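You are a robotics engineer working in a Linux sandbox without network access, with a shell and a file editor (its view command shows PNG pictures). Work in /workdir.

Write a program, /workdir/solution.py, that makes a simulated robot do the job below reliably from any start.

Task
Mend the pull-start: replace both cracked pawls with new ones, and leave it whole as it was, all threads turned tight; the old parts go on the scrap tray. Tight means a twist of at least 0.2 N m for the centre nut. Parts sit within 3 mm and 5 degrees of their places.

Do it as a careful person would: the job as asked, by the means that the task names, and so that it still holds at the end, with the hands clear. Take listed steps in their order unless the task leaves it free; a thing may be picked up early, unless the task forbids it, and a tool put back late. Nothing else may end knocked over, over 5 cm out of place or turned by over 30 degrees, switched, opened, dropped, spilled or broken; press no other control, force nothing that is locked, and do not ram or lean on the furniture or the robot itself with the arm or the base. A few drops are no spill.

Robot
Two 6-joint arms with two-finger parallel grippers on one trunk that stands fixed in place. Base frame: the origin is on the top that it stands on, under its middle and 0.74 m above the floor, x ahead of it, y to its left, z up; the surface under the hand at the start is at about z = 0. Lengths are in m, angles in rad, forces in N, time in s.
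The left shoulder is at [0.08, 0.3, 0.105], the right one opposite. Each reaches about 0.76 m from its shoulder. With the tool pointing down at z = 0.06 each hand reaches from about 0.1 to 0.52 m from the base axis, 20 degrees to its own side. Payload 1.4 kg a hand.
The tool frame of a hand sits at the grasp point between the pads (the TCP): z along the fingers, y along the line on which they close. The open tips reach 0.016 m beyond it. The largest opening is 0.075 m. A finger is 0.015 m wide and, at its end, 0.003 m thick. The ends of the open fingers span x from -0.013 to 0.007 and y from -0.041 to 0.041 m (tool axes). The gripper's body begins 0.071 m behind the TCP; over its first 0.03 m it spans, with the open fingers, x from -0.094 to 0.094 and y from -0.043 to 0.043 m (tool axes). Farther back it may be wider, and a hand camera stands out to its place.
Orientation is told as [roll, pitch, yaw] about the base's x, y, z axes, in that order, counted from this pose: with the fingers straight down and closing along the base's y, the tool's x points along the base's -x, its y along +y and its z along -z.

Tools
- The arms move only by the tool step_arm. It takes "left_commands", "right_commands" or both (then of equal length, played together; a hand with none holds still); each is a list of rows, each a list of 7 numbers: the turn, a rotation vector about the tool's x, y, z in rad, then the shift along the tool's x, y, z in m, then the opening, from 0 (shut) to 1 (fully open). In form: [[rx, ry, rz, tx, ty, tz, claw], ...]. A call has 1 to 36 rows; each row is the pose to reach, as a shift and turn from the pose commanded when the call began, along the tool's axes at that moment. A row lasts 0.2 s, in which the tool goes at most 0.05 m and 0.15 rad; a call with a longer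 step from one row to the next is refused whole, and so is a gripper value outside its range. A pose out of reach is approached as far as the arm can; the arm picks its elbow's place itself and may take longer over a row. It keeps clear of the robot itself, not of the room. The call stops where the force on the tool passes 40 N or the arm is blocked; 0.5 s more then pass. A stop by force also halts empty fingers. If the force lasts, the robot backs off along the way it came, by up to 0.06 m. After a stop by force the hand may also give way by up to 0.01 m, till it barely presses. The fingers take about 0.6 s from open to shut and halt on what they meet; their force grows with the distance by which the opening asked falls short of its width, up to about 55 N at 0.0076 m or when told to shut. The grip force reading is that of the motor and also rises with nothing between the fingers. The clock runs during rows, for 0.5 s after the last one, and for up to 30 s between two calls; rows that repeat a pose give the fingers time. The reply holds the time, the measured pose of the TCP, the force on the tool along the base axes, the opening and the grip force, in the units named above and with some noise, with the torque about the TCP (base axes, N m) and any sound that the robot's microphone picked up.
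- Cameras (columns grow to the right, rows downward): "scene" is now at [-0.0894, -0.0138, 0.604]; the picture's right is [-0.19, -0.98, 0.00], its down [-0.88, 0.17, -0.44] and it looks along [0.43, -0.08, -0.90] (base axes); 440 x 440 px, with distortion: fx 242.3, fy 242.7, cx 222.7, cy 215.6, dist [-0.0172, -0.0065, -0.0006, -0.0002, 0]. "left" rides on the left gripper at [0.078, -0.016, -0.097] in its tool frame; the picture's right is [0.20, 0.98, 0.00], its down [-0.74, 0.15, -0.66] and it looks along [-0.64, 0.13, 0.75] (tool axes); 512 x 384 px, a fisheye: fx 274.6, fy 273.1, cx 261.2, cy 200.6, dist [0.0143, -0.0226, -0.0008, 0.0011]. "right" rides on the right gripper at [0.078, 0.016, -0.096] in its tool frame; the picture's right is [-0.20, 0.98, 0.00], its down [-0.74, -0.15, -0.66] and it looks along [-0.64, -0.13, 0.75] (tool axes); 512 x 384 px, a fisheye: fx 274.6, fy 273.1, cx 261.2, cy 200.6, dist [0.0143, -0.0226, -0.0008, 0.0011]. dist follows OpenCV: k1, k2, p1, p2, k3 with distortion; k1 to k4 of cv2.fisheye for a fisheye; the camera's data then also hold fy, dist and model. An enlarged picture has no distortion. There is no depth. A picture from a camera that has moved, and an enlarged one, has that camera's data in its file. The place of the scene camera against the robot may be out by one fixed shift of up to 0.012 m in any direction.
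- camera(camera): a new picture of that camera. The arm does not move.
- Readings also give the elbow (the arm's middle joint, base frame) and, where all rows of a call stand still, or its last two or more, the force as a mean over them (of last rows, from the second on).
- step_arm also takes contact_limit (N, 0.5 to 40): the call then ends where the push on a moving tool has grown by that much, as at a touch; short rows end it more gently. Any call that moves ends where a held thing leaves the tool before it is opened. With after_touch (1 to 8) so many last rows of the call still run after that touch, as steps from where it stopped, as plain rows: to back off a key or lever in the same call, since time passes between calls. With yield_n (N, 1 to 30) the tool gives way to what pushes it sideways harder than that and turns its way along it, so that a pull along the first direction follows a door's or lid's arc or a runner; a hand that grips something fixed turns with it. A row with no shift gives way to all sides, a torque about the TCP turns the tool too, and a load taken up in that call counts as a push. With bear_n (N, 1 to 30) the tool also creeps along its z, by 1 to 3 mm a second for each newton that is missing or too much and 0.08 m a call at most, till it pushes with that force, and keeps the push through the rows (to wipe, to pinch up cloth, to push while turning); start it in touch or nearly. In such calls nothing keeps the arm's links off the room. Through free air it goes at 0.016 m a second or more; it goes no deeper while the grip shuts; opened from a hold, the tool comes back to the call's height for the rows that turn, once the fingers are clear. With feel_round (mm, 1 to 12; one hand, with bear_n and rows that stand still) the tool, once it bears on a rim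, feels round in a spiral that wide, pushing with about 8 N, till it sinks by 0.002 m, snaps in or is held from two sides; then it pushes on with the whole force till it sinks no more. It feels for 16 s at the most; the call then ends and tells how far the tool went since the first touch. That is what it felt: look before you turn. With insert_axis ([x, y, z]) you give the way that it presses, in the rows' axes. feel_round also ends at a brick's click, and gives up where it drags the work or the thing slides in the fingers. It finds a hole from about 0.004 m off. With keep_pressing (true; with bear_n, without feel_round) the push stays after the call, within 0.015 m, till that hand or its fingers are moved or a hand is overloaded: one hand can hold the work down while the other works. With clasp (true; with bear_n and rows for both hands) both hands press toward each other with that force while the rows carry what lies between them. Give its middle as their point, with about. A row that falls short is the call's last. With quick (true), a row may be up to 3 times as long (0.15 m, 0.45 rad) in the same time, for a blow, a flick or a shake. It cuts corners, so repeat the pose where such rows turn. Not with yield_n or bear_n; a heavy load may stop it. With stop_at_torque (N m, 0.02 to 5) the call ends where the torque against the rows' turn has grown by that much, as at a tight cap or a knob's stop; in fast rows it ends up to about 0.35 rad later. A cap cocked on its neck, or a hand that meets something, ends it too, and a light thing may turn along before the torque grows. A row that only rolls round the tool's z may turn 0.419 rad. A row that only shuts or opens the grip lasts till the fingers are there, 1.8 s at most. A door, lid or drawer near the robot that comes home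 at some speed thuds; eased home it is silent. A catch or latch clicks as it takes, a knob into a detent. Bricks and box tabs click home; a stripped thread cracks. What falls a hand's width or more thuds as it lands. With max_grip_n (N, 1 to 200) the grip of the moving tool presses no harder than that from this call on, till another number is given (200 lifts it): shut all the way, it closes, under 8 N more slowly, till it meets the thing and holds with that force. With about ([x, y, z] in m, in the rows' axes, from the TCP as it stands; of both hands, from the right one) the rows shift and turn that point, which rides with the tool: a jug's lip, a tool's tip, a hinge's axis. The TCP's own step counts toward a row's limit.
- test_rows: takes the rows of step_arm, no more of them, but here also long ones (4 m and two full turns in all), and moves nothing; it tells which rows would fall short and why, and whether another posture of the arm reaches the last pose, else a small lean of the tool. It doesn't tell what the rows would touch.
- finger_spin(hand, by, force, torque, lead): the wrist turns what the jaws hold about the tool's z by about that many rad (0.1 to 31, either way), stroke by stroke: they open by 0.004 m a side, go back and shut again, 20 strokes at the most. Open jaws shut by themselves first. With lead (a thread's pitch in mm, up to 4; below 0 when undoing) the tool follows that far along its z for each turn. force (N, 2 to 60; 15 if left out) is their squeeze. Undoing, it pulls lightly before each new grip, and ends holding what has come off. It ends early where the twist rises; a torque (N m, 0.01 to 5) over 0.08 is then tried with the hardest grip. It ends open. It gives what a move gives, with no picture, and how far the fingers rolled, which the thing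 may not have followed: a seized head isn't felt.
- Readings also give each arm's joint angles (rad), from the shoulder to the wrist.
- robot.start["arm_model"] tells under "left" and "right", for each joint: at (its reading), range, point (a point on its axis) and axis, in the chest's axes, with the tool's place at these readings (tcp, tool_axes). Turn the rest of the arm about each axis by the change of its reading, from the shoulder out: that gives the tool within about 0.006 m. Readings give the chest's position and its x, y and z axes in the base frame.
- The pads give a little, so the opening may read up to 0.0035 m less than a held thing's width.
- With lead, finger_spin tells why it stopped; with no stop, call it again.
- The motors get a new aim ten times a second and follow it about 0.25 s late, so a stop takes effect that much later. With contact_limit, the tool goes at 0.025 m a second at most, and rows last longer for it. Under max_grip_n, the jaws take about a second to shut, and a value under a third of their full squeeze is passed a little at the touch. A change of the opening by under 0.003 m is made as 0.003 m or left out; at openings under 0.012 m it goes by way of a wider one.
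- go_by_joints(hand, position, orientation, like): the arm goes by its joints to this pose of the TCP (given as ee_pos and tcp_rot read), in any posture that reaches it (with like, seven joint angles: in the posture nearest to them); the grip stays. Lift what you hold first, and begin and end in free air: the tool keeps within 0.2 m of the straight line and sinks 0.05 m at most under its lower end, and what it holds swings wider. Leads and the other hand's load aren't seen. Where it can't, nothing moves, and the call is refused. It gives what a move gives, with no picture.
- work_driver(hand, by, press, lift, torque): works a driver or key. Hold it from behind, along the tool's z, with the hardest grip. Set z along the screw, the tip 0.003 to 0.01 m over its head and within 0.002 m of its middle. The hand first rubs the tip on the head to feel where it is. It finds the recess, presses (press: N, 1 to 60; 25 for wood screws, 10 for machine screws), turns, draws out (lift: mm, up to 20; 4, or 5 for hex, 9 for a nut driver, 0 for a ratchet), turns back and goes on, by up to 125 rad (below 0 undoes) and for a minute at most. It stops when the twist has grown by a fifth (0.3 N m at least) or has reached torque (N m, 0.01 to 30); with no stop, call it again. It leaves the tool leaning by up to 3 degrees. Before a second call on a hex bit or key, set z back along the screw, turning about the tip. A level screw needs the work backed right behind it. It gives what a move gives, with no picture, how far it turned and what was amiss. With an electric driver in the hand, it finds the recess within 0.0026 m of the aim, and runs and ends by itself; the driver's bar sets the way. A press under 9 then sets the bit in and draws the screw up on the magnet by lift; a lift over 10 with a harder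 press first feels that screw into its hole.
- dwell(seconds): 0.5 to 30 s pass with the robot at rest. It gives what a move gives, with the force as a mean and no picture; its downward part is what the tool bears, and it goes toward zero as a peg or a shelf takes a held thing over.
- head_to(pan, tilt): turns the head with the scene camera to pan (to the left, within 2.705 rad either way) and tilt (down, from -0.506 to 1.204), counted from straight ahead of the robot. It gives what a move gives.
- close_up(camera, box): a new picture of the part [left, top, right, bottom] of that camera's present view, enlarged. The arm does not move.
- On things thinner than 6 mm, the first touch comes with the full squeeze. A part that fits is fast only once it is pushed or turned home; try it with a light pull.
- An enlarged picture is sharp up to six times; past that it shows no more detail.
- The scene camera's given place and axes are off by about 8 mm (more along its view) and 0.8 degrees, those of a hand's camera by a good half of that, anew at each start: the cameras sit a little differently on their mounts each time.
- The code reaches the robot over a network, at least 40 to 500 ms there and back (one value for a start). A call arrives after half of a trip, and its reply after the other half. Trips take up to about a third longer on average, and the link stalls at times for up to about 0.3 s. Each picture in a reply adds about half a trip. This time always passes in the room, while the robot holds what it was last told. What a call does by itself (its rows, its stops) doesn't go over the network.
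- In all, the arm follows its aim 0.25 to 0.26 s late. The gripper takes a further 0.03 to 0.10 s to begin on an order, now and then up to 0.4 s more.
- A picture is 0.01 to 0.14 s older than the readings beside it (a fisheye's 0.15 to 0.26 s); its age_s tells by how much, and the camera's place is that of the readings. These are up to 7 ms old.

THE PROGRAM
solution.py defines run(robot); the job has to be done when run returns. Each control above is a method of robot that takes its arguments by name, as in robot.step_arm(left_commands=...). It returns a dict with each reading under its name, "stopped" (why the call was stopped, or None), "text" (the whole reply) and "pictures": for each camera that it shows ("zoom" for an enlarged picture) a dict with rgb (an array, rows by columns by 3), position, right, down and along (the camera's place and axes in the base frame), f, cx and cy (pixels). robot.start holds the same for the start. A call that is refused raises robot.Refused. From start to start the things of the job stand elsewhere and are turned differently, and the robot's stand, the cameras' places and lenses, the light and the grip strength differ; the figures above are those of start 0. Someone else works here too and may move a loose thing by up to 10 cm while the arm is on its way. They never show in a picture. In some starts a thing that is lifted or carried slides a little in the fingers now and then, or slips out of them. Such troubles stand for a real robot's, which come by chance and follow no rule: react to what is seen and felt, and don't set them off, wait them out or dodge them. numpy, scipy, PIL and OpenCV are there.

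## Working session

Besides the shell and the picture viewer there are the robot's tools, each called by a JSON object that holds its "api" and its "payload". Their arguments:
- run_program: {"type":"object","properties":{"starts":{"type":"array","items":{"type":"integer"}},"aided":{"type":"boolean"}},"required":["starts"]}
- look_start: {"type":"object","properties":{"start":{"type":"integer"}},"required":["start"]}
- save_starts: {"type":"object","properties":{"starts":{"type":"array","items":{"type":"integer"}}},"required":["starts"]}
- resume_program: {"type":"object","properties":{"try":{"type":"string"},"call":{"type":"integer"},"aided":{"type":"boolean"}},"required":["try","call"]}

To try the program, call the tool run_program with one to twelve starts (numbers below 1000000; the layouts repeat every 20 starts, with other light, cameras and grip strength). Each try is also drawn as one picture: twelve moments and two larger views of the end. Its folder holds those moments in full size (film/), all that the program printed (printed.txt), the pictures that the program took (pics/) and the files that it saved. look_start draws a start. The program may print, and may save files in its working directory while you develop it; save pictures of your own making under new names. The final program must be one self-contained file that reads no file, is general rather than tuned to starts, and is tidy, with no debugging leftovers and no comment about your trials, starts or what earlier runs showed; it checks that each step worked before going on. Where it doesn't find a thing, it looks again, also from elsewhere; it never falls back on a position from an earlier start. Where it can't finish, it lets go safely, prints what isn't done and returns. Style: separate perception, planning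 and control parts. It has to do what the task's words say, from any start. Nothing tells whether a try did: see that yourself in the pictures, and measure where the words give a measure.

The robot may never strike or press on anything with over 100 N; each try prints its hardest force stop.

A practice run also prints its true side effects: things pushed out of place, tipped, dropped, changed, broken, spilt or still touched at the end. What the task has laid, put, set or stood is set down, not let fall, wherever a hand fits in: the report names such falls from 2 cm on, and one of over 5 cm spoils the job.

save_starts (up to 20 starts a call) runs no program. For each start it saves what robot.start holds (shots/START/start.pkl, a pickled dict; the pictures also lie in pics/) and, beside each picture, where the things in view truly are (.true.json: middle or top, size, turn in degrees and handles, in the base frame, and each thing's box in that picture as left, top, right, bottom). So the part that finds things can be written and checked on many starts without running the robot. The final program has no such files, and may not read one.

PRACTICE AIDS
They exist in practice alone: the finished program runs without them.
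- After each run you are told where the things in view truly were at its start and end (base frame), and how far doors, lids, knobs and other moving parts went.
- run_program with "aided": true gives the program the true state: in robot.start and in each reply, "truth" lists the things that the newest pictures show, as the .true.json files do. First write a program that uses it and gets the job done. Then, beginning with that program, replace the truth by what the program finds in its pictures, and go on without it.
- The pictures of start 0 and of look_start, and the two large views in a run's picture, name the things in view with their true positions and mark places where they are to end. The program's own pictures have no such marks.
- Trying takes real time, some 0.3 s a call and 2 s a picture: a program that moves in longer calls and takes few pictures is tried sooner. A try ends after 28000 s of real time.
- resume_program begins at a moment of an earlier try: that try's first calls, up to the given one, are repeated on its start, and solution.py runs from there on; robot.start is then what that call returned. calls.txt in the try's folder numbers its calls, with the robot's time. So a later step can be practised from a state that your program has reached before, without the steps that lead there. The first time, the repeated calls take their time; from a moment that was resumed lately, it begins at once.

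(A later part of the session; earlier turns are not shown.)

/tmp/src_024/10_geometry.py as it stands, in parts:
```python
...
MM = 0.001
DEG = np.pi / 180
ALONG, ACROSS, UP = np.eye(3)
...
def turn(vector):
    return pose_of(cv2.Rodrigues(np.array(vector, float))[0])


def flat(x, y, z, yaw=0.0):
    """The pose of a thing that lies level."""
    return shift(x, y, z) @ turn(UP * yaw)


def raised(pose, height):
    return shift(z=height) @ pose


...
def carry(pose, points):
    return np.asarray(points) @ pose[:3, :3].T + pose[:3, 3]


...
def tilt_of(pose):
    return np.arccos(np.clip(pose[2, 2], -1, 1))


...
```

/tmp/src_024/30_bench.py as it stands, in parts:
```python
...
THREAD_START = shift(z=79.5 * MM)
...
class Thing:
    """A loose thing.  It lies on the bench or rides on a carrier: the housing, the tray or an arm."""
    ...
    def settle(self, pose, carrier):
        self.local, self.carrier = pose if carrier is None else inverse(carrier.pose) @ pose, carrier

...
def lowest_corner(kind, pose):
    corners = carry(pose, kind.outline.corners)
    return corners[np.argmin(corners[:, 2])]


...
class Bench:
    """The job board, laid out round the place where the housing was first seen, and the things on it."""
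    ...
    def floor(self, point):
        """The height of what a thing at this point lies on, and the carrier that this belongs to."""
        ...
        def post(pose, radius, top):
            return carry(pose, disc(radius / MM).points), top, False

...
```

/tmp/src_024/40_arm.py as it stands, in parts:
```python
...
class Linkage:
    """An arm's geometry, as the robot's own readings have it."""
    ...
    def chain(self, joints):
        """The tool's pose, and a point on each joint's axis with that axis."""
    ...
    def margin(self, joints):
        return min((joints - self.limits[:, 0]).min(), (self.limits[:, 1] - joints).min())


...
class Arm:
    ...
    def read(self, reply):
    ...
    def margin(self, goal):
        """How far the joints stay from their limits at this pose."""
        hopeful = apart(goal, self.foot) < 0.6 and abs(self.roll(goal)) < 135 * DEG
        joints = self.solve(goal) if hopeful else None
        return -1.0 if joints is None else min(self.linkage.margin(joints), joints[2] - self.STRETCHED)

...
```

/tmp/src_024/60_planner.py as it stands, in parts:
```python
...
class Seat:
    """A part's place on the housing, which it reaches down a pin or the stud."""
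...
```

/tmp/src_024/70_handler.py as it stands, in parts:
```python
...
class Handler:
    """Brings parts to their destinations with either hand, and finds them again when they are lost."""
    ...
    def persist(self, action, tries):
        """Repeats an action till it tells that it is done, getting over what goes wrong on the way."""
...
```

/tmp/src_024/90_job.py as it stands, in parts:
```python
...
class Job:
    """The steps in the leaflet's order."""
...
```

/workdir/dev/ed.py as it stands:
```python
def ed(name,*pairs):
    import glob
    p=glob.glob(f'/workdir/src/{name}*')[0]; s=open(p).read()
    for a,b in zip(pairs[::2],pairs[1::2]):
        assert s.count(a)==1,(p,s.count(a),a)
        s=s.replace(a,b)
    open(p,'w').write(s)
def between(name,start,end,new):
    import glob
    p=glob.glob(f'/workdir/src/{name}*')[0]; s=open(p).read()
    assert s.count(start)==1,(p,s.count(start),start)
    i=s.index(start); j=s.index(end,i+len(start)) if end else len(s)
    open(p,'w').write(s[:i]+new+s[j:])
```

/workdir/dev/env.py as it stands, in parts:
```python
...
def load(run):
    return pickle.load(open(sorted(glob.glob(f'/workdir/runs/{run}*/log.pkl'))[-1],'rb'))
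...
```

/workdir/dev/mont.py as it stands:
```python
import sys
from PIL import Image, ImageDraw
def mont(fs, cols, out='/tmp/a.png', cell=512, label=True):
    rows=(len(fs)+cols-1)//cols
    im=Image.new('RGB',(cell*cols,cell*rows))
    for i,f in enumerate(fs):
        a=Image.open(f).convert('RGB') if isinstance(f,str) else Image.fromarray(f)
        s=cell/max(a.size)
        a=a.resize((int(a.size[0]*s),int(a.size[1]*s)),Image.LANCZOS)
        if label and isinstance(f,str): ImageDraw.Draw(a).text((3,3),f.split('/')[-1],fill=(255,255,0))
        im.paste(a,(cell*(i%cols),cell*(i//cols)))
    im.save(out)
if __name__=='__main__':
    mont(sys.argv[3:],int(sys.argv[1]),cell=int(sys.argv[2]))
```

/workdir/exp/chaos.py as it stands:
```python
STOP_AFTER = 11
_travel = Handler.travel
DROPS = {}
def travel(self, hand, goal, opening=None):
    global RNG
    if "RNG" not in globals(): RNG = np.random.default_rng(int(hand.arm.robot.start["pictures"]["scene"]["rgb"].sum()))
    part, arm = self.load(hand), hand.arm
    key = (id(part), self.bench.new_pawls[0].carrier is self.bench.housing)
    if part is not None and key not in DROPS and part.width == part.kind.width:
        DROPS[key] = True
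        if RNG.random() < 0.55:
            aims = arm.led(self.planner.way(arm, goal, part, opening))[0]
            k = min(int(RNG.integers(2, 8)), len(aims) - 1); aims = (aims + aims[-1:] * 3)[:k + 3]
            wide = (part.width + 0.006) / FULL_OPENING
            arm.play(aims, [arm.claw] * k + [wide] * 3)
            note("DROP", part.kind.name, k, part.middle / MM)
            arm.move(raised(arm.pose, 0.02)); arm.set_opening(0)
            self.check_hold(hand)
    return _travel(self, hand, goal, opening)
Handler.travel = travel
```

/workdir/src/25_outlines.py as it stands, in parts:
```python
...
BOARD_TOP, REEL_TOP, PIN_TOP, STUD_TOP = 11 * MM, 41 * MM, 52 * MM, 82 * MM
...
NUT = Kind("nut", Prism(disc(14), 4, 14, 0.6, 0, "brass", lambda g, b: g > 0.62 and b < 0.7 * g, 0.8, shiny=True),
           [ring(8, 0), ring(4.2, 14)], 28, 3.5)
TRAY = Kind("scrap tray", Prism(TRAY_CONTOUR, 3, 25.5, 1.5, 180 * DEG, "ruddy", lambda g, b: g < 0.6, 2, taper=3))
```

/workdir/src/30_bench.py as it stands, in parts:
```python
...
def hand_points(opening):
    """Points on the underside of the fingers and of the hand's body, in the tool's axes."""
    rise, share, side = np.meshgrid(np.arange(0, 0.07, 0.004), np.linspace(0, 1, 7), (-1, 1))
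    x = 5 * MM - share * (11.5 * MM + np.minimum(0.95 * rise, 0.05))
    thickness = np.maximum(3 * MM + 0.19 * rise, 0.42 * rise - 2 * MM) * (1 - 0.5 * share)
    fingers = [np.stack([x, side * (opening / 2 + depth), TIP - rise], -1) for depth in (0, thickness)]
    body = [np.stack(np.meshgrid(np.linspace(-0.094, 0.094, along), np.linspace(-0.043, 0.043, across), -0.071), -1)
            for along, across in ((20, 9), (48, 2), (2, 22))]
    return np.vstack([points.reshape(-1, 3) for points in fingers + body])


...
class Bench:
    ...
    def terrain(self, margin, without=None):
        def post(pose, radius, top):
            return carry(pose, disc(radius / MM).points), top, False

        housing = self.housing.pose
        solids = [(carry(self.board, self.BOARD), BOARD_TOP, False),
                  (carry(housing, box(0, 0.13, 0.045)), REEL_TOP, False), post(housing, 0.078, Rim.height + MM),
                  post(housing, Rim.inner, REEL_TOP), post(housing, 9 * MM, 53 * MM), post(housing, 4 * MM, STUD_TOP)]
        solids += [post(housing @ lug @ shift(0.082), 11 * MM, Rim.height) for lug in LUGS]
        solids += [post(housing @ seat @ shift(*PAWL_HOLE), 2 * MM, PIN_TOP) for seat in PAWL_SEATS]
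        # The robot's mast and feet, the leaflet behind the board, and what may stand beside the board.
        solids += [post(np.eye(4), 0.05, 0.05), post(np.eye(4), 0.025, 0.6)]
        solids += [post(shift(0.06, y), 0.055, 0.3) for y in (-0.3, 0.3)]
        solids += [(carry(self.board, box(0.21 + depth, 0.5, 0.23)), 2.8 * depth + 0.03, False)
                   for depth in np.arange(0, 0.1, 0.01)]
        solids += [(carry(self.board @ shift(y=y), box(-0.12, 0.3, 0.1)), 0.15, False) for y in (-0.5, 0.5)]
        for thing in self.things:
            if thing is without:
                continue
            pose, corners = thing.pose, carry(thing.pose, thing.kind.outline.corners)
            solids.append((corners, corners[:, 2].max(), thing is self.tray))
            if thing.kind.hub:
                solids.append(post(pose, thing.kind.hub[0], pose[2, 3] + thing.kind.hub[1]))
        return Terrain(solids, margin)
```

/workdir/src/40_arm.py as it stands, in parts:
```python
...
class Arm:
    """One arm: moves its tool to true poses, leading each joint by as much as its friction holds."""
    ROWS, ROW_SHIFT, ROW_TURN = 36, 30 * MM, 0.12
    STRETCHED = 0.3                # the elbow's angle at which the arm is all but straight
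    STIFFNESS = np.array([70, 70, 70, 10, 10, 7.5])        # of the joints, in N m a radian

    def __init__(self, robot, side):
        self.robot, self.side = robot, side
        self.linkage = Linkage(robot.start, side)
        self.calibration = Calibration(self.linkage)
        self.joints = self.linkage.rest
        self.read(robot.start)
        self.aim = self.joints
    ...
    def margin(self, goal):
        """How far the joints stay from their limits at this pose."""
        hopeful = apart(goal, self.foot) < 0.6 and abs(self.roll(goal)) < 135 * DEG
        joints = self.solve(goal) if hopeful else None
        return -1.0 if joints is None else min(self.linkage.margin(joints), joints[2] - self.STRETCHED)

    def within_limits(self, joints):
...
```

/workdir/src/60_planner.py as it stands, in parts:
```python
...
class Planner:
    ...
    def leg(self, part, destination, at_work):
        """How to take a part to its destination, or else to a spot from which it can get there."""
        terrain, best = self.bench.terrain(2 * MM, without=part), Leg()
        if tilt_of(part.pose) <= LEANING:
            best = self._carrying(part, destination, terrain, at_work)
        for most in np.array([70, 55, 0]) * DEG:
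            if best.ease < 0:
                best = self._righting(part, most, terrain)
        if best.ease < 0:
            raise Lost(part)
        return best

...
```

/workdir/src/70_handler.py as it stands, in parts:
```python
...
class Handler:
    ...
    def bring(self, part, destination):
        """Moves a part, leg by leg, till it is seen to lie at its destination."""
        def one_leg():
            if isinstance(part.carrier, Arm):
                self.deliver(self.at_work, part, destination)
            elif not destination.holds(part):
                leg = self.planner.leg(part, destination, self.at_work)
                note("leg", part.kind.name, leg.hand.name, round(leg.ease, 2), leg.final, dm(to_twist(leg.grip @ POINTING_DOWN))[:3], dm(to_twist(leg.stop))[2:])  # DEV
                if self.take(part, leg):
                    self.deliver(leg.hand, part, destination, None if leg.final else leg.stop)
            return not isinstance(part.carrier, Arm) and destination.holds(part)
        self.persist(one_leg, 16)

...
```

```bash
cd /workdir; cat > /tmp/t5.py <<'EOF'
exec(open('/workdir/dev/env.py').read())
P=pickle.load(open('/tmp/plays.pkl','rb'))
start=pickle.load(open('/workdir/shots/5415/start.pkl','rb')); L={s:Linkage(start,s) for s in('left','right')}
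print(L['left'].points.round(3))
def seg(p,a,b):
    t=np.clip((p-a)@(b-a)/((b-a)@(b-a)),0,1); return np.linalg.norm(p-a-t*(b-a))
def feat(side,q):
    pose,pts,ax=L[side].chain(q); c=carry(pose,(0.078,-0.016 if side=='left' else 0.016,-0.097))
    return np.array([seg(c,pts[1],pts[2]),np.linalg.norm((c-pts[0])[:2]),np.linalg.norm(c[:2]),c[2],np.linalg.norm(carry(pose,(-.09,0,-.06))[:2])])*1000
ok=[]
for run,side,q,pose,m,aims,before,txt in P:
    if m: print(run,side,feat(side,q).round(0))
    else: ok+= [feat(side,a) for a in aims[::2]] if np.abs(aims[-1]-q).max()<0.05 else []
ok=np.array(ok)
for k in (0,1,2,4):
    print(k); print(ok[np.argsort(ok[:,k])[[0,1,2,5,10,20,50,100,300,1000]]].round(0))
EOF
python3 /tmp/t5.py
```

```text
[[0.06 0.3  0.06]
 [0.08 0.3  0.1 ]
 [0.19 0.3  0.34]
 [0.44 0.3  0.36]
 [0.48 0.3  0.29]
 [0.44 0.3  0.25]]
012_start36 right [ 65.  51. 289. 169. 219.]
012_start36 right [ 65.  50. 289. 169. 219.]
012_start36 right [ 66.  61. 265. 159. 146.]
012_start36 right [ 66.  61. 265. 159. 146.]
016_start136 right [109. 123. 194. 140.  27.]
016_start136 right [109. 124. 193. 140.  27.]
016_start136 right [102. 121. 194. 114.  28.]
018_start136 right [109. 123. 193. 139.  26.]
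018_start136 right [105. 123. 193. 122.  25.]
018_start136 right [100. 120. 195. 116.  28.]
018_start149 right [ 67.  68. 304. 151. 300.]
018_start149 right [ 66.  68. 304. 151. 299.]
018_start149 left [147. 157. 387. 143. 478.]
018_start155 left [182. 376. 242. 155. 305.]
027_start5415 left [ 70.  82. 314. 137. 382.]
027_start5415 left [ 70.  82. 314. 137. 382.]
027_start5415 left [ 81.  97. 297.  80. 390.]
027_start5415 left [ 81.  97. 297.  80. 390.]
0
[[ 66.  50. 289. 170. 219.]
 [ 66.  61. 265. 160. 146.]
 [ 67.  68. 305. 151. 300.]
 [ 69.  86. 283. 137. 335.]
 [ 70.  86. 276. 122. 367.]
 [ 72.  82. 284. 170. 333.]
 [ 78.  68. 305. 168. 300.]
 [ 84. 100. 302. 125. 445.]
 [ 98. 117. 327. 113. 452.]
 [120. 132. 308. 173. 280.]]
1
[[ 81.  50. 290. 197. 219.]
 [ 66.  50. 289. 170. 219.]
 [ 83.  51. 289. 199. 220.]
 [ 66.  61. 265. 160. 146.]
 [ 67.  68. 305. 151. 300.]
 [ 72.  85. 284. 156. 335.]
 [ 71.  88. 331. 129. 418.]
 [104.  96. 350. 225. 370.]
 [113. 110. 319. 231. 418.]
 [151. 123. 326. 245. 423.]]
2
[[251. 312.  56. 151. 224.]
 [251. 312.  56. 151. 224.]
 [243. 291.  66. 159. 225.]
 [221. 273.  70. 117. 192.]
 [215. 272.  72. 133. 192.]
 [213. 273.  73. 142. 194.]
 [208. 273.  75. 166. 197.]
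 [264. 343.  86. 155. 257.]
 [254. 288. 107. 168. 277.]
 [191. 227. 131. 166. 244.]]
4
[[105. 123. 193. 123.  25.]
 [109. 124. 193. 140.  27.]
 [110. 121. 195. 150.  27.]
 [115. 122. 195. 167.  28.]
 [113. 123. 195. 157.  29.]
 [100. 117. 201. 128.  36.]
 [ 94. 113. 207.  92.  44.]
 [277. 307. 244. 126.  89.]
 [347. 411. 257. 129. 101.]
 [294. 329. 331. 180. 172.]]
```

```bash
cd /workdir; sed -n 60,200p dev/mock.py; (for i in 0 5 10 15; do python3 dev/mock.py $i $((i+5)) > /tmp/mock_old_$i.txt 2>&1 & done; wait); cat /tmp/mock_old_0.txt | head -40 | cut -c1-200; nproc
```

```text
        if sys._getframe(1).f_code.co_name=='travel': s.opening=o
    Arm.set_opening=so
for n in map(int,sys.argv[1:]):
    M=Mock(n); LOG.clear(); globals().get('DROPS',{}).clear(); t=time.process_time(); R=Counting(M); run(R)
    print(n,'sim',round(M.t),'calls',R.calls,'cpu',round(time.process_time()-t),' '.join(''.join(w[0] for w in e['text'].split()[1:2])+e['text'].split('[')[0].split()[-3][0].upper()+e['text'].split('[')[0].split()[-2]+('' if 'True' in e['text'] else '~') for e in LOG if e['kind']=='note' and e['text'].startswith('leg')))
    if len(sys.argv)==2: print('\n'.join(e['text'] for e in LOG if e['kind']=='note' and not e['text'].startswith(('   home','roll','   lower'))))
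Both pawls are replaced and the nut is tight.
0 sim 727 calls 263 cpu 32 wL0.26 rL0.29 cR0.15 cL0.18~ cR0.27 nL0.2~ nL0.2 nL0.28 rL0.29 wL0.26 nL0.22
Both pawls are replaced and the nut is tight.
5 sim 704 calls 256 cpu 30 wL0.23 rL0.27 cR0.15 cR0.23 nR0.21~ nR0.21 nR0.28~ nL0.26 rL0.27 wL0.23 nL0.23
2
```

```bash
cd /workdir; (python3 dev/mock.py 0 1 2 3 4 5 6 7 8 9 > /tmp/mock_old_a.txt 2>&1 & python3 dev/mock.py 10 11 12 13 14 15 16 17 18 19 > /tmp/mock_old_b.txt 2>&1; wait); cat /tmp/mock_old_[ab].txt | grep -v "^Both" | cut -c1-200
cat > /tmp/e.py <<'EOF'
exec(open('/workdir/dev/ed.py').read())
ed('30','''np.linspace(0, 1, 7), (-1, 1))
    x = 5 * MM - share * (11.5 * MM + np.minimum(0.95 * rise, 0.05))
''','''np.linspace(0, 1, 9), (-1, 1))
    x = 5 * MM - share * (11.5 * MM + np.maximum(0.95 * rise, 1.6 * rise - 20 * MM))
''','post(np.eye(4), 0.05, 0.05), post(np.eye(4), 0.025, 0.6)]','post(np.eye(4), 0.05, 0.05), post(np.eye(4), 0.037, 0.6)]')
ed('40','''        """How far the joints stay from their limits at this pose."""
''','''        """How far the joints stay from their limits at this pose, or the camera from the upper arm."""
''','''        return -1.0 if joints is None else min(self.linkage.margin(joints), joints[2] - self.STRETCHED)
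''','''        if joints is None:
            return -1.0
        tool, (_, shoulder, elbow, *_), _ = self.linkage.chain(joints)
        gap = np.linalg.norm(np.linspace(shoulder, elbow, 20) - carry(tool, self.told_mount[:3, 3]), axis=1).min()
        return min(self.linkage.margin(joints), joints[2] - self.STRETCHED, 15 * (gap - self.CAMERA_ROOM))
''','''    STIFFNESS =''','''    CAMERA_ROOM = 78 * MM          # the robot keeps the hand's camera about this far from the upper arm
    STIFFNESS =''')
ed('60','''        for most in np.array([70, 55, 0]) * DEG:
''','''        overturned_nut = part.kind is NUT and tilt_of(part.pose) > 135 * DEG        # has to be stood on its edge
        for most in np.array([80, 72, 0] if overturned_nut else [70, 55, 0]) * DEG:
''')
ed('70','self.persist(one_leg, 16)','self.persist(one_leg, 24)')
EOF
python3 /tmp/e.py
```

```text
0 sim 727 calls 263 cpu 26 wL0.26 rL0.29 cR0.15 cL0.18~ cR0.27 nL0.2~ nL0.2 nL0.28 rL0.29 wL0.26 nL0.22
1 sim 731 calls 264 cpu 26 wL0.26 rL0.29 cR0.15 cL0.18~ cR0.26 nL0.14 nR0.27~ nL0.25 rL0.29 wL0.26 nL0.22
2 sim 682 calls 246 cpu 23 wL0.27 rL0.29 cL0.21 cL0.16 nL0.26 nL0.21 rL0.29 wL0.27 nL0.23
3 sim 721 calls 258 cpu 28 wL0.23 rL0.23 cR0.15 cR0.12 nR0.15~ nL0.15 nR0.27~ nL0.26 rL0.23 wL0.23 nL0.23
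4 sim 711 calls 258 cpu 29 wL0.23 rL0.23 cR0.15 cR0.12 nR0.24~ nL0.13 nR0.27~ nL0.26 rL0.23 wL0.23 nL0.23
5 sim 704 calls 256 cpu 28 wL0.23 rL0.27 cR0.15 cR0.23 nR0.21~ nR0.21 nR0.28~ nL0.26 rL0.27 wL0.23 nL0.23
6 sim 740 calls 265 cpu 26 wL0.26 rL0.29 cR0.15 cL0.13 nR0.2~ nL0.2 nR0.25~ nL0.26 rL0.29 wL0.26 nL0.22
7 sim 706 calls 255 cpu 24 wL0.26 rL0.29 cL0.18 cL0.15 nR0.26~ nL0.18 nL0.27 rL0.29 wL0.26 nL0.22
8 sim 687 calls 252 cpu 24 wL0.26 rL0.29 cL0.19 cL0.15 nL0.2~ nL0.2 nL0.27 rL0.29 wL0.26 nL0.22
9 sim 760 calls 269 cpu 27 wL0.23 rL0.27 cR0.15 cL0.23~ cR0.23 nR0.26~ nL0.25 nR0.27~ nL0.26 rL0.27 wL0.23 nL0.23
10 sim 694 calls 254 cpu 24 wL0.26 rL0.29 cR0.15 cL0.14 nL0.2~ nL0.2 nL0.22 rL0.29 wL0.26 nL0.22
11 sim 709 calls 255 cpu 25 wL0.26 rL0.29 cR0.15 cL0.18~ cR0.26 nL0.18 nL0.22 rL0.29 wL0.26 nL0.22
12 sim 752 calls 271 cpu 29 wL0.25 rL0.28 cR0.15 cL0.24~ cR0.26 nR0.26~ nL0.26 nR0.26~ nL0.26 rL0.28 wL0.25 nL0.23
13 sim 679 calls 246 cpu 21 wL0.25 rL0.29 cR0.15 cL0.13 nL0.18 nL0.22 rL0.29 wL0.25 nL0.22
14 sim 678 calls 246 cpu 22 wL0.26 rL0.29 cR0.15 cL0.13 nL0.18 nL0.22 rL0.29 wL0.26 nL0.22
15 sim 677 calls 245 cpu 22 wL0.26 rL0.29 cL0.22 cL0.15 nL0.18 nL0.28 rL0.29 wL0.26 nL0.22
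16 sim 710 calls 256 cpu 25 wL0.26 rL0.29 cR0.15 cL0.13 nL0.2 nR0.15~ nL0.16 rL0.29 wL0.26 nL0.22
17 sim 724 calls 258 cpu 28 wL0.23 rL0.23 cR0.15 cR0.12 nL0.15~ nL0.15 nR0.27~ nL0.26 rL0.23 wL0.23 nL0.23
18 sim 691 calls 248 cpu 24 wL0.27 rL0.29 cL0.22 cL0.16 nL0.2 nL0.27 rL0.29 wL0.27 nL0.23
19 sim 679 calls 246 cpu 22 wL0.26 rL0.29 cR0.15 cL0.13 nL0.18 nL0.28 rL0.29 wL0.26 nL0.22
```

```bash
cd /workdir; (python3 dev/mock.py 0 1 2 3 4 5 6 7 8 9 > /tmp/mock_new_a.txt 2>&1 & python3 dev/mock.py 10 11 12 13 14 15 16 17 18 19 > /tmp/mock_new_b.txt 2>&1; wait); cat /tmp/mock_new_[ab].txt | grep -v "^Both" | cut -c1-200
```

```text
0 sim 727 calls 263 cpu 25 wL0.26 rL0.29 cR0.15 cL0.18~ cR0.27 nL0.2~ nL0.2 nL0.28 rL0.29 wL0.26 nL0.22
1 sim 731 calls 264 cpu 26 wL0.26 rL0.29 cR0.15 cL0.18~ cR0.26 nL0.14 nR0.27~ nL0.25 rL0.29 wL0.26 nL0.22
2 sim 682 calls 246 cpu 24 wL0.27 rL0.29 cL0.21 cL0.16 nL0.26 nL0.21 rL0.29 wL0.27 nL0.23
3 sim 721 calls 258 cpu 29 wL0.23 rL0.23 cR0.15 cR0.12 nR0.15~ nL0.15 nR0.27~ nL0.26 rL0.23 wL0.23 nL0.23
4 sim 711 calls 258 cpu 30 wL0.23 rL0.23 cR0.15 cR0.12 nR0.24~ nL0.13 nR0.27~ nL0.26 rL0.23 wL0.23 nL0.23
5 sim 704 calls 256 cpu 27 wL0.23 rL0.27 cR0.15 cR0.23 nR0.21~ nR0.21 nR0.28~ nL0.26 rL0.27 wL0.23 nL0.23
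6 sim 740 calls 265 cpu 26 wL0.26 rL0.29 cR0.15 cL0.13 nR0.2~ nL0.2 nR0.25~ nL0.26 rL0.29 wL0.26 nL0.22
7 sim 706 calls 255 cpu 24 wL0.26 rL0.29 cL0.18 cL0.15 nR0.26~ nL0.18 nL0.27 rL0.29 wL0.26 nL0.22
8 sim 687 calls 252 cpu 24 wL0.26 rL0.29 cL0.19 cL0.15 nL0.2~ nL0.2 nL0.27 rL0.29 wL0.26 nL0.22
9 sim 760 calls 269 cpu 27 wL0.23 rL0.27 cR0.15 cL0.23~ cR0.23 nR0.26~ nL0.25 nR0.27~ nL0.26 rL0.27 wL0.23 nL0.23
10 sim 694 calls 254 cpu 23 wL0.26 rL0.29 cR0.15 cL0.14 nL0.2~ nL0.2 nL0.22 rL0.29 wL0.26 nL0.22
11 sim 709 calls 255 cpu 24 wL0.26 rL0.29 cR0.15 cL0.18~ cR0.26 nL0.18 nL0.22 rL0.29 wL0.26 nL0.22
12 sim 752 calls 271 cpu 29 wL0.25 rL0.28 cR0.15 cL0.24~ cR0.26 nR0.26~ nL0.26 nR0.26~ nL0.26 rL0.28 wL0.25 nL0.23
13 sim 679 calls 246 cpu 22 wL0.25 rL0.29 cR0.15 cL0.13 nL0.18 nL0.22 rL0.29 wL0.25 nL0.22
14 sim 678 calls 246 cpu 22 wL0.26 rL0.29 cR0.15 cL0.13 nL0.18 nL0.22 rL0.29 wL0.26 nL0.22
15 sim 677 calls 245 cpu 22 wL0.26 rL0.29 cL0.22 cL0.15 nL0.18 nL0.28 rL0.29 wL0.26 nL0.22
16 sim 704 calls 256 cpu 26 wL0.26 rL0.29 cR0.15 cL0.13 nL0.2 nR0.28~ nL0.28 rL0.29 wL0.26 nL0.22
17 sim 724 calls 258 cpu 28 wL0.23 rL0.23 cR0.15 cR0.12 nL0.15~ nL0.15 nR0.27~ nL0.26 rL0.23 wL0.23 nL0.23
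18 sim 691 calls 248 cpu 23 wL0.27 rL0.29 cL0.22 cL0.16 nL0.2 nL0.27 rL0.29 wL0.27 nL0.23
19 sim 679 calls 246 cpu 23 wL0.26 rL0.29 cR0.15 cL0.13 nL0.18 nL0.28 rL0.29 wL0.26 nL0.22
```

```bash
cd /workdir; cat > /tmp/t6.py <<'EOF'
exec(open('/workdir/dev/env.py').read())
start=pickle.load(open('/workdir/shots/5415/start.pkl','rb'))
class R(Fake): Refused=Exception
job=Job(R(start))
for hp in [(0.265,0.1),(0.33,0.15)]:
  b=job.bench=Bench(flat(*hp,0,0)); b.tray=Thing(TRAY,flat(hp[0]+.06,hp[1]-.2,.011,2.6))
  H=Handler(job.head,job.arms,b)
  for dx,dy in [(0.008,0.1),(0,0.19),(0.1,0.12),(-0.08,0.1),(-0.1,-0.08),(0,-0.11),(0.12,-0.08),(-0.14,0),(0.05,0.28)]:
    out=[]
    for tilt in (180,90):
        p=flat(hp[0]+dx,hp[1]+dy,0.05,0.7)@turn(ALONG*tilt*DEG); c=lowest_corner(NUT,p); p=raised(p,b.floor(c*[1,1,0])[0]-c[2])
        b.nut.settle(p,None); t=time.process_time()
        try:
            leg=H.planner.leg(b.nut,Seat(b,THREAD_START,STUD_TOP),None)
            g,r=p@leg.grip,leg.stop@leg.grip
            out.append(f"{leg.hand.name[0]} ease {leg.ease:.2f} ->{tilt_of(leg.stop)/DEG:.0f} lean {np.arcsin(g[2,0])/DEG:.0f},{np.arcsin(r[2,0])/DEG:.0f} at {r[:2,3].round(2)} {time.process_time()-t:.0f}s")
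        except Lost: out.append('none')
    print(hp,(dx,dy),out)
EOF
python3 /tmp/t6.py
```

```text
(0.265, 0.1) (0.008, 0.1) ['l ease 0.27 ->180 lean -5,-5 at [0.28 0.27] 2s', 'none']
(0.265, 0.1) (0, 0.19) ['l ease 0.16 ->100 lean -40,40 at [0.27 0.27] 1s', 'l ease 0.12 ->20 lean 22,-47 at [0.29 0.24] 0s']
(0.265, 0.1) (0.1, 0.12) ['l ease 0.30 ->180 lean 0,-0 at [ 0.21 -0.02] 3s', 'r ease 0.07 ->20 lean -20,47 at [ 0.2  -0.02] 0s']
(0.265, 0.1) (-0.08, 0.1) ['l ease 0.16 ->100 lean 40,-40 at [0.18 0.23] 1s', 'l ease 0.15 ->35 lean 15,-39 at [0.18 0.23] 1s']
(0.265, 0.1) (-0.1, -0.08) ['r ease 0.15 ->100 lean -40,40 at [ 0.2  -0.02] 1s', 'r ease 0.18 ->20 lean -35,35 at [ 0.17 -0.05] 0s']
(0.265, 0.1) (0, -0.11) ['r ease 0.16 ->100 lean -40,40 at [ 0.2  -0.06] 1s', 'r ease 0.18 ->20 lean -35,35 at [ 0.2  -0.02] 0s']
(0.265, 0.1) (0.12, -0.08) ['r ease 0.13 ->100 lean -35,45 at [0.17 0.01] 0s', 'r ease 0.07 ->20 lean 20,-47 at [0.38 0.  ] 0s']
(0.265, 0.1) (-0.14, 0) ['l ease 0.28 ->180 lean 0,0 at [0.18 0.01] 1s', 'r ease 0.16 ->20 lean -34,35 at [ 0.2  -0.02] 0s']
(0.265, 0.1) (0.05, 0.28) ['l ease 0.16 ->100 lean -40,40 at [0.3  0.27] 1s', 'l ease 0.15 ->20 lean 34,-35 at [0.29 0.25] 0s']
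(0.33, 0.15) (0.008, 0.1) ['l ease 0.28 ->180 lean 0,0 at [0.35 0.32] 1s', 'none']
(0.33, 0.15) (0, 0.19) ['l ease 0.16 ->100 lean -40,40 at [0.3  0.29] 1s', 'l ease 0.12 ->20 lean 29,-40 at [0.33 0.32] 0s']
(0.33, 0.15) (0.1, 0.12) ['l ease 0.15 ->108 lean -31,41 at [ 0.27 -0.  ] 1s', 'l ease 0.11 ->35 lean 7,-47 at [0.43 0.27] 0s']
(0.33, 0.15) (-0.08, 0.1) ['r ease 0.16 ->100 lean -40,40 at [0.27 0.  ] 1s', 'l ease 0.15 ->35 lean 15,-39 at [0.24 0.27] 1s']
(0.33, 0.15) (-0.1, -0.08) ['r ease 0.16 ->100 lean -40,40 at [0.27 0.  ] 1s', 'r ease 0.18 ->20 lean -35,35 at [0.24 0.  ] 0s']
(0.33, 0.15) (0, -0.11) ['r ease 0.16 ->100 lean -40,40 at [0.27 0.  ] 1s', 'r ease 0.18 ->20 lean -35,35 at [0.27 0.  ] 0s']
(0.33, 0.15) (0.12, -0.08) ['r ease 0.09 ->100 lean -35,45 at [0.27 0.  ] 1s', 'r ease 0.07 ->20 lean 20,-47 at [0.45 0.05] 0s']
(0.33, 0.15) (-0.14, 0) ['l ease 0.29 ->180 lean 0,-0 at [0.24 0.06] 1s', 'r ease 0.16 ->20 lean -34,35 at [0.27 0.  ] 0s']
(0.33, 0.15) (0.05, 0.28) ['l ease 0.16 ->100 lean -40,40 at [0.34 0.29] 1s', 'l ease 0.14 ->20 lean 34,-35 at [0.36 0.3 ] 0s']
```

```bash
cd /workdir; python3 dev/nutstate.py; python3 dev/build.py exp/nutstate.py
```

```text
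[0.265, 0.1, 0.079] -90.0 [0.325, -0.104, 0.024]
2461 lines
```

{"api": "resume_program", "payload": {"try": "025_start5415", "call": 239, "aided": true}}

```text
start 5415: the program ran to its end; ended at 543 s after 71 calls; force stops 0; side effects: none; picture: runs/029_start5415/film.png
truly, at the start (base frame, m): white pawl middle [0.207, -0.126, 0.017], turned -168.0 degrees; white pawl middle [0.121, -0.033, 0.006], turned -63.0 degrees; pawl retainer middle [0.265, 0.1, 0.059], turned -90.0 degrees; centre nut middle [0.265, 0.1, 0.079], turned -90.0 degrees; cracked pawl middle [0.236, 0.086, 0.047], turned -105.0 degrees; cracked pawl middle [0.294, 0.114, 0.047], turned 75.0 degrees; scrap tray middle [0.325, -0.104, 0.024], turned 152.0 degrees; blue t-shirt middle [0.326, -0.417, 0.05], its own corners (two of the hem, then the upper outer ends) [[0.369, -0.318, 0.006], [0.35, -0.35, 0.005], [0.286, -0.32, 0.034], [0.301, -0.32, 0.008]], the middle of its top edge [0.305, -0.475, 0.082], 12% lying open; washing basket middle [0.32, -0.42, 0.045], turned 0.0 degrees; pull-start job board middle [0.3, 0.1, 0.005], turned -90.0 degrees; pull-start middle [0.291, 0.1, 0.046], turned -90.0 degrees; pull-start leaflet middle [0.576, 0.114, 0.133], turned -89.0 degrees
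truly, at the end (base frame, m): white pawl middle [0.295, 0.113, 0.047], turned 75.0 degrees; white pawl middle [0.237, 0.086, 0.047], turned -104.0 degrees; pawl retainer middle [0.266, 0.099, 0.059], turned -84.0 degrees; friction washer middle [0.266, 0.099, 0.068], turned -88.0 degrees; centre nut middle [0.265, 0.099, 0.086], turned -154.0 degrees; cracked pawl middle [0.301, -0.092, 0.021], turned -73.0 degrees; cracked pawl middle [0.347, -0.113, 0.021], turned 108.0 degrees; scrap tray middle [0.325, -0.104, 0.024], turned 153.0 degrees; blue t-shirt middle [0.326, -0.417, 0.05], its own corners (two of the hem, then the upper outer ends) [[0.369, -0.318, 0.006], [0.35, -0.35, 0.005], [0.286, -0.32, 0.034], [0.301, -0.32, 0.008]], the middle of its top edge [0.305, -0.475, 0.082], 12% lying open; washing basket middle [0.32, -0.42, 0.045], turned 0.0 degrees; pull-start middle [0.291, 0.1, 0.046], turned -90.0 degrees; pull-start job board middle [0.3, 0.1, 0.005], turned -90.0 degrees; pull-start leaflet middle [0.576, 0.114, 0.133], turned -89.0 degrees
Both pawls are replaced and the nut is tight.
```

```bash
cd /workdir; cut -c1-150 $(ls -d runs/*_start5415 | tail -1)/notes.txt | grep -v "^rim\|^fingers\|merits\|floor" | head -70
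```

```text
survey [-0.    0.01  0.  ] False
scan scene nut fit_resting [  0.    -0.01   0.   282.87 216.58  10.99] 0.37
scan scene nut fit_resting [179.92  -0.    -0.24 277.39 213.17  28.71] 0.85
== STEP 11 start the nut call 10 t 0 00:36:29
leg nut left 0.16 False [132.4   76.44 -48.2 ] [-101.28  285.    288.86   27.22]
survey [-0.    0.01 -0.  ] False
locate nut [ 0.03  0.32  0.   -0.02 -2.25  0.43] 0.8 180
   home 3 [-0.07  0.09  0.17  0.04  0.53 -0.56]
grip nut 25.8 [ 0.    0.09  0.24 -0.04  0.32 -0.34]
   lower 2.3 [-1.9 -1.2  2.3]
down nut 2.3 [-1.9 -1.2  2.3]
locate nut [0.09 0.04 0.   1.5  7.43 1.9 ] 0.0 0
   tumbled nut 0.85 90 [283.28 276.77  26.74]
   tumbled nut 0.8 89 [283.3  276.87  26.78]
leg nut left 0.13 False [-52.17 -52.17 -78.6 ] [118.55 282.32 278.45  15.82]
locate nut [-90.15   0.8   -0.8   -1.44 -13.66  14.64] 0.28 0
   tumbled nut 0.82 90 [281.73 277.12  27.1 ]
   tumbled nut 0.82 90 [281.73 277.12  27.11]
leg nut left 0.18 False [ 43.22  43.22 -82.27] [147.93 256.57 252.72  15.89]
locate nut [90.34 -0.77 -0.78  0.91 13.52  8.67] 0.4 0
   tumbled nut 0.92 91 [282.27 278.34  24.23]
   tumbled nut 0.92 91 [282.27 278.34  24.24]
leg nut left 0.13 False [-52.57 -52.57 -78.42] [118.47 282.25 278.41  15.94]
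locate nut [-90.67   0.21  -0.21   0.02 -11.04  16.28] 0.28 0
   tumbled nut 0.85 89 [282.07 277.06  26.7 ]
   tumbled nut 0.85 91 [282.07 277.06  26.72]
   home 0 [-0.06  0.41  0.17  0.35  0.18  0.33]
grip nut 27.0 [-0.09  0.4   0.03  0.17 -0.02  0.02]
   lower -1.0 [-0.5 -0.2 -0.5]
down nut -1.0 [-0.5 -0.2 -0.5]
locate nut [-0.26 -0.25  0.   -0.25  2.15 -0.63] 0.83 0
leg nut left 0.22 True [ -7.85  -7.85 -89.75] [  0.56 273.19 116.07  79.5 ]
locate nut [ 0.18  0.15  0.   -0.78 -0.69  0.11] 0.99 0
   home 0 [ 0.    0.29  0.16  0.44 -0.06  0.05]
grip nut 26.6 [-0.1   0.22  0.08  0.66 -0.29  0.02]
held nut 2 [ 0.4  -0.25 -0.    0.27  0.13  0.02] 0.99
   home 4 [-0.56 -0.08 -0.01 -0.3  -0.2   0.05]
   lower 2.0 [0.1 0.4 0.4]
seated nut True [-0.09 -0.27  0.01 -0.43 -0.61 -0.42] [0.1 0.4 0.4]
   spin 219 218 -0.0
locate nut [-0.01  0.09  0.   -0.14  0.8  -0.13] 1.0 0
== END call 71 t 542.4 00:40:40
```

```bash
cd /workdir; python3 dev/build.py exp/chaos.py
```

```text
2469 lines
```

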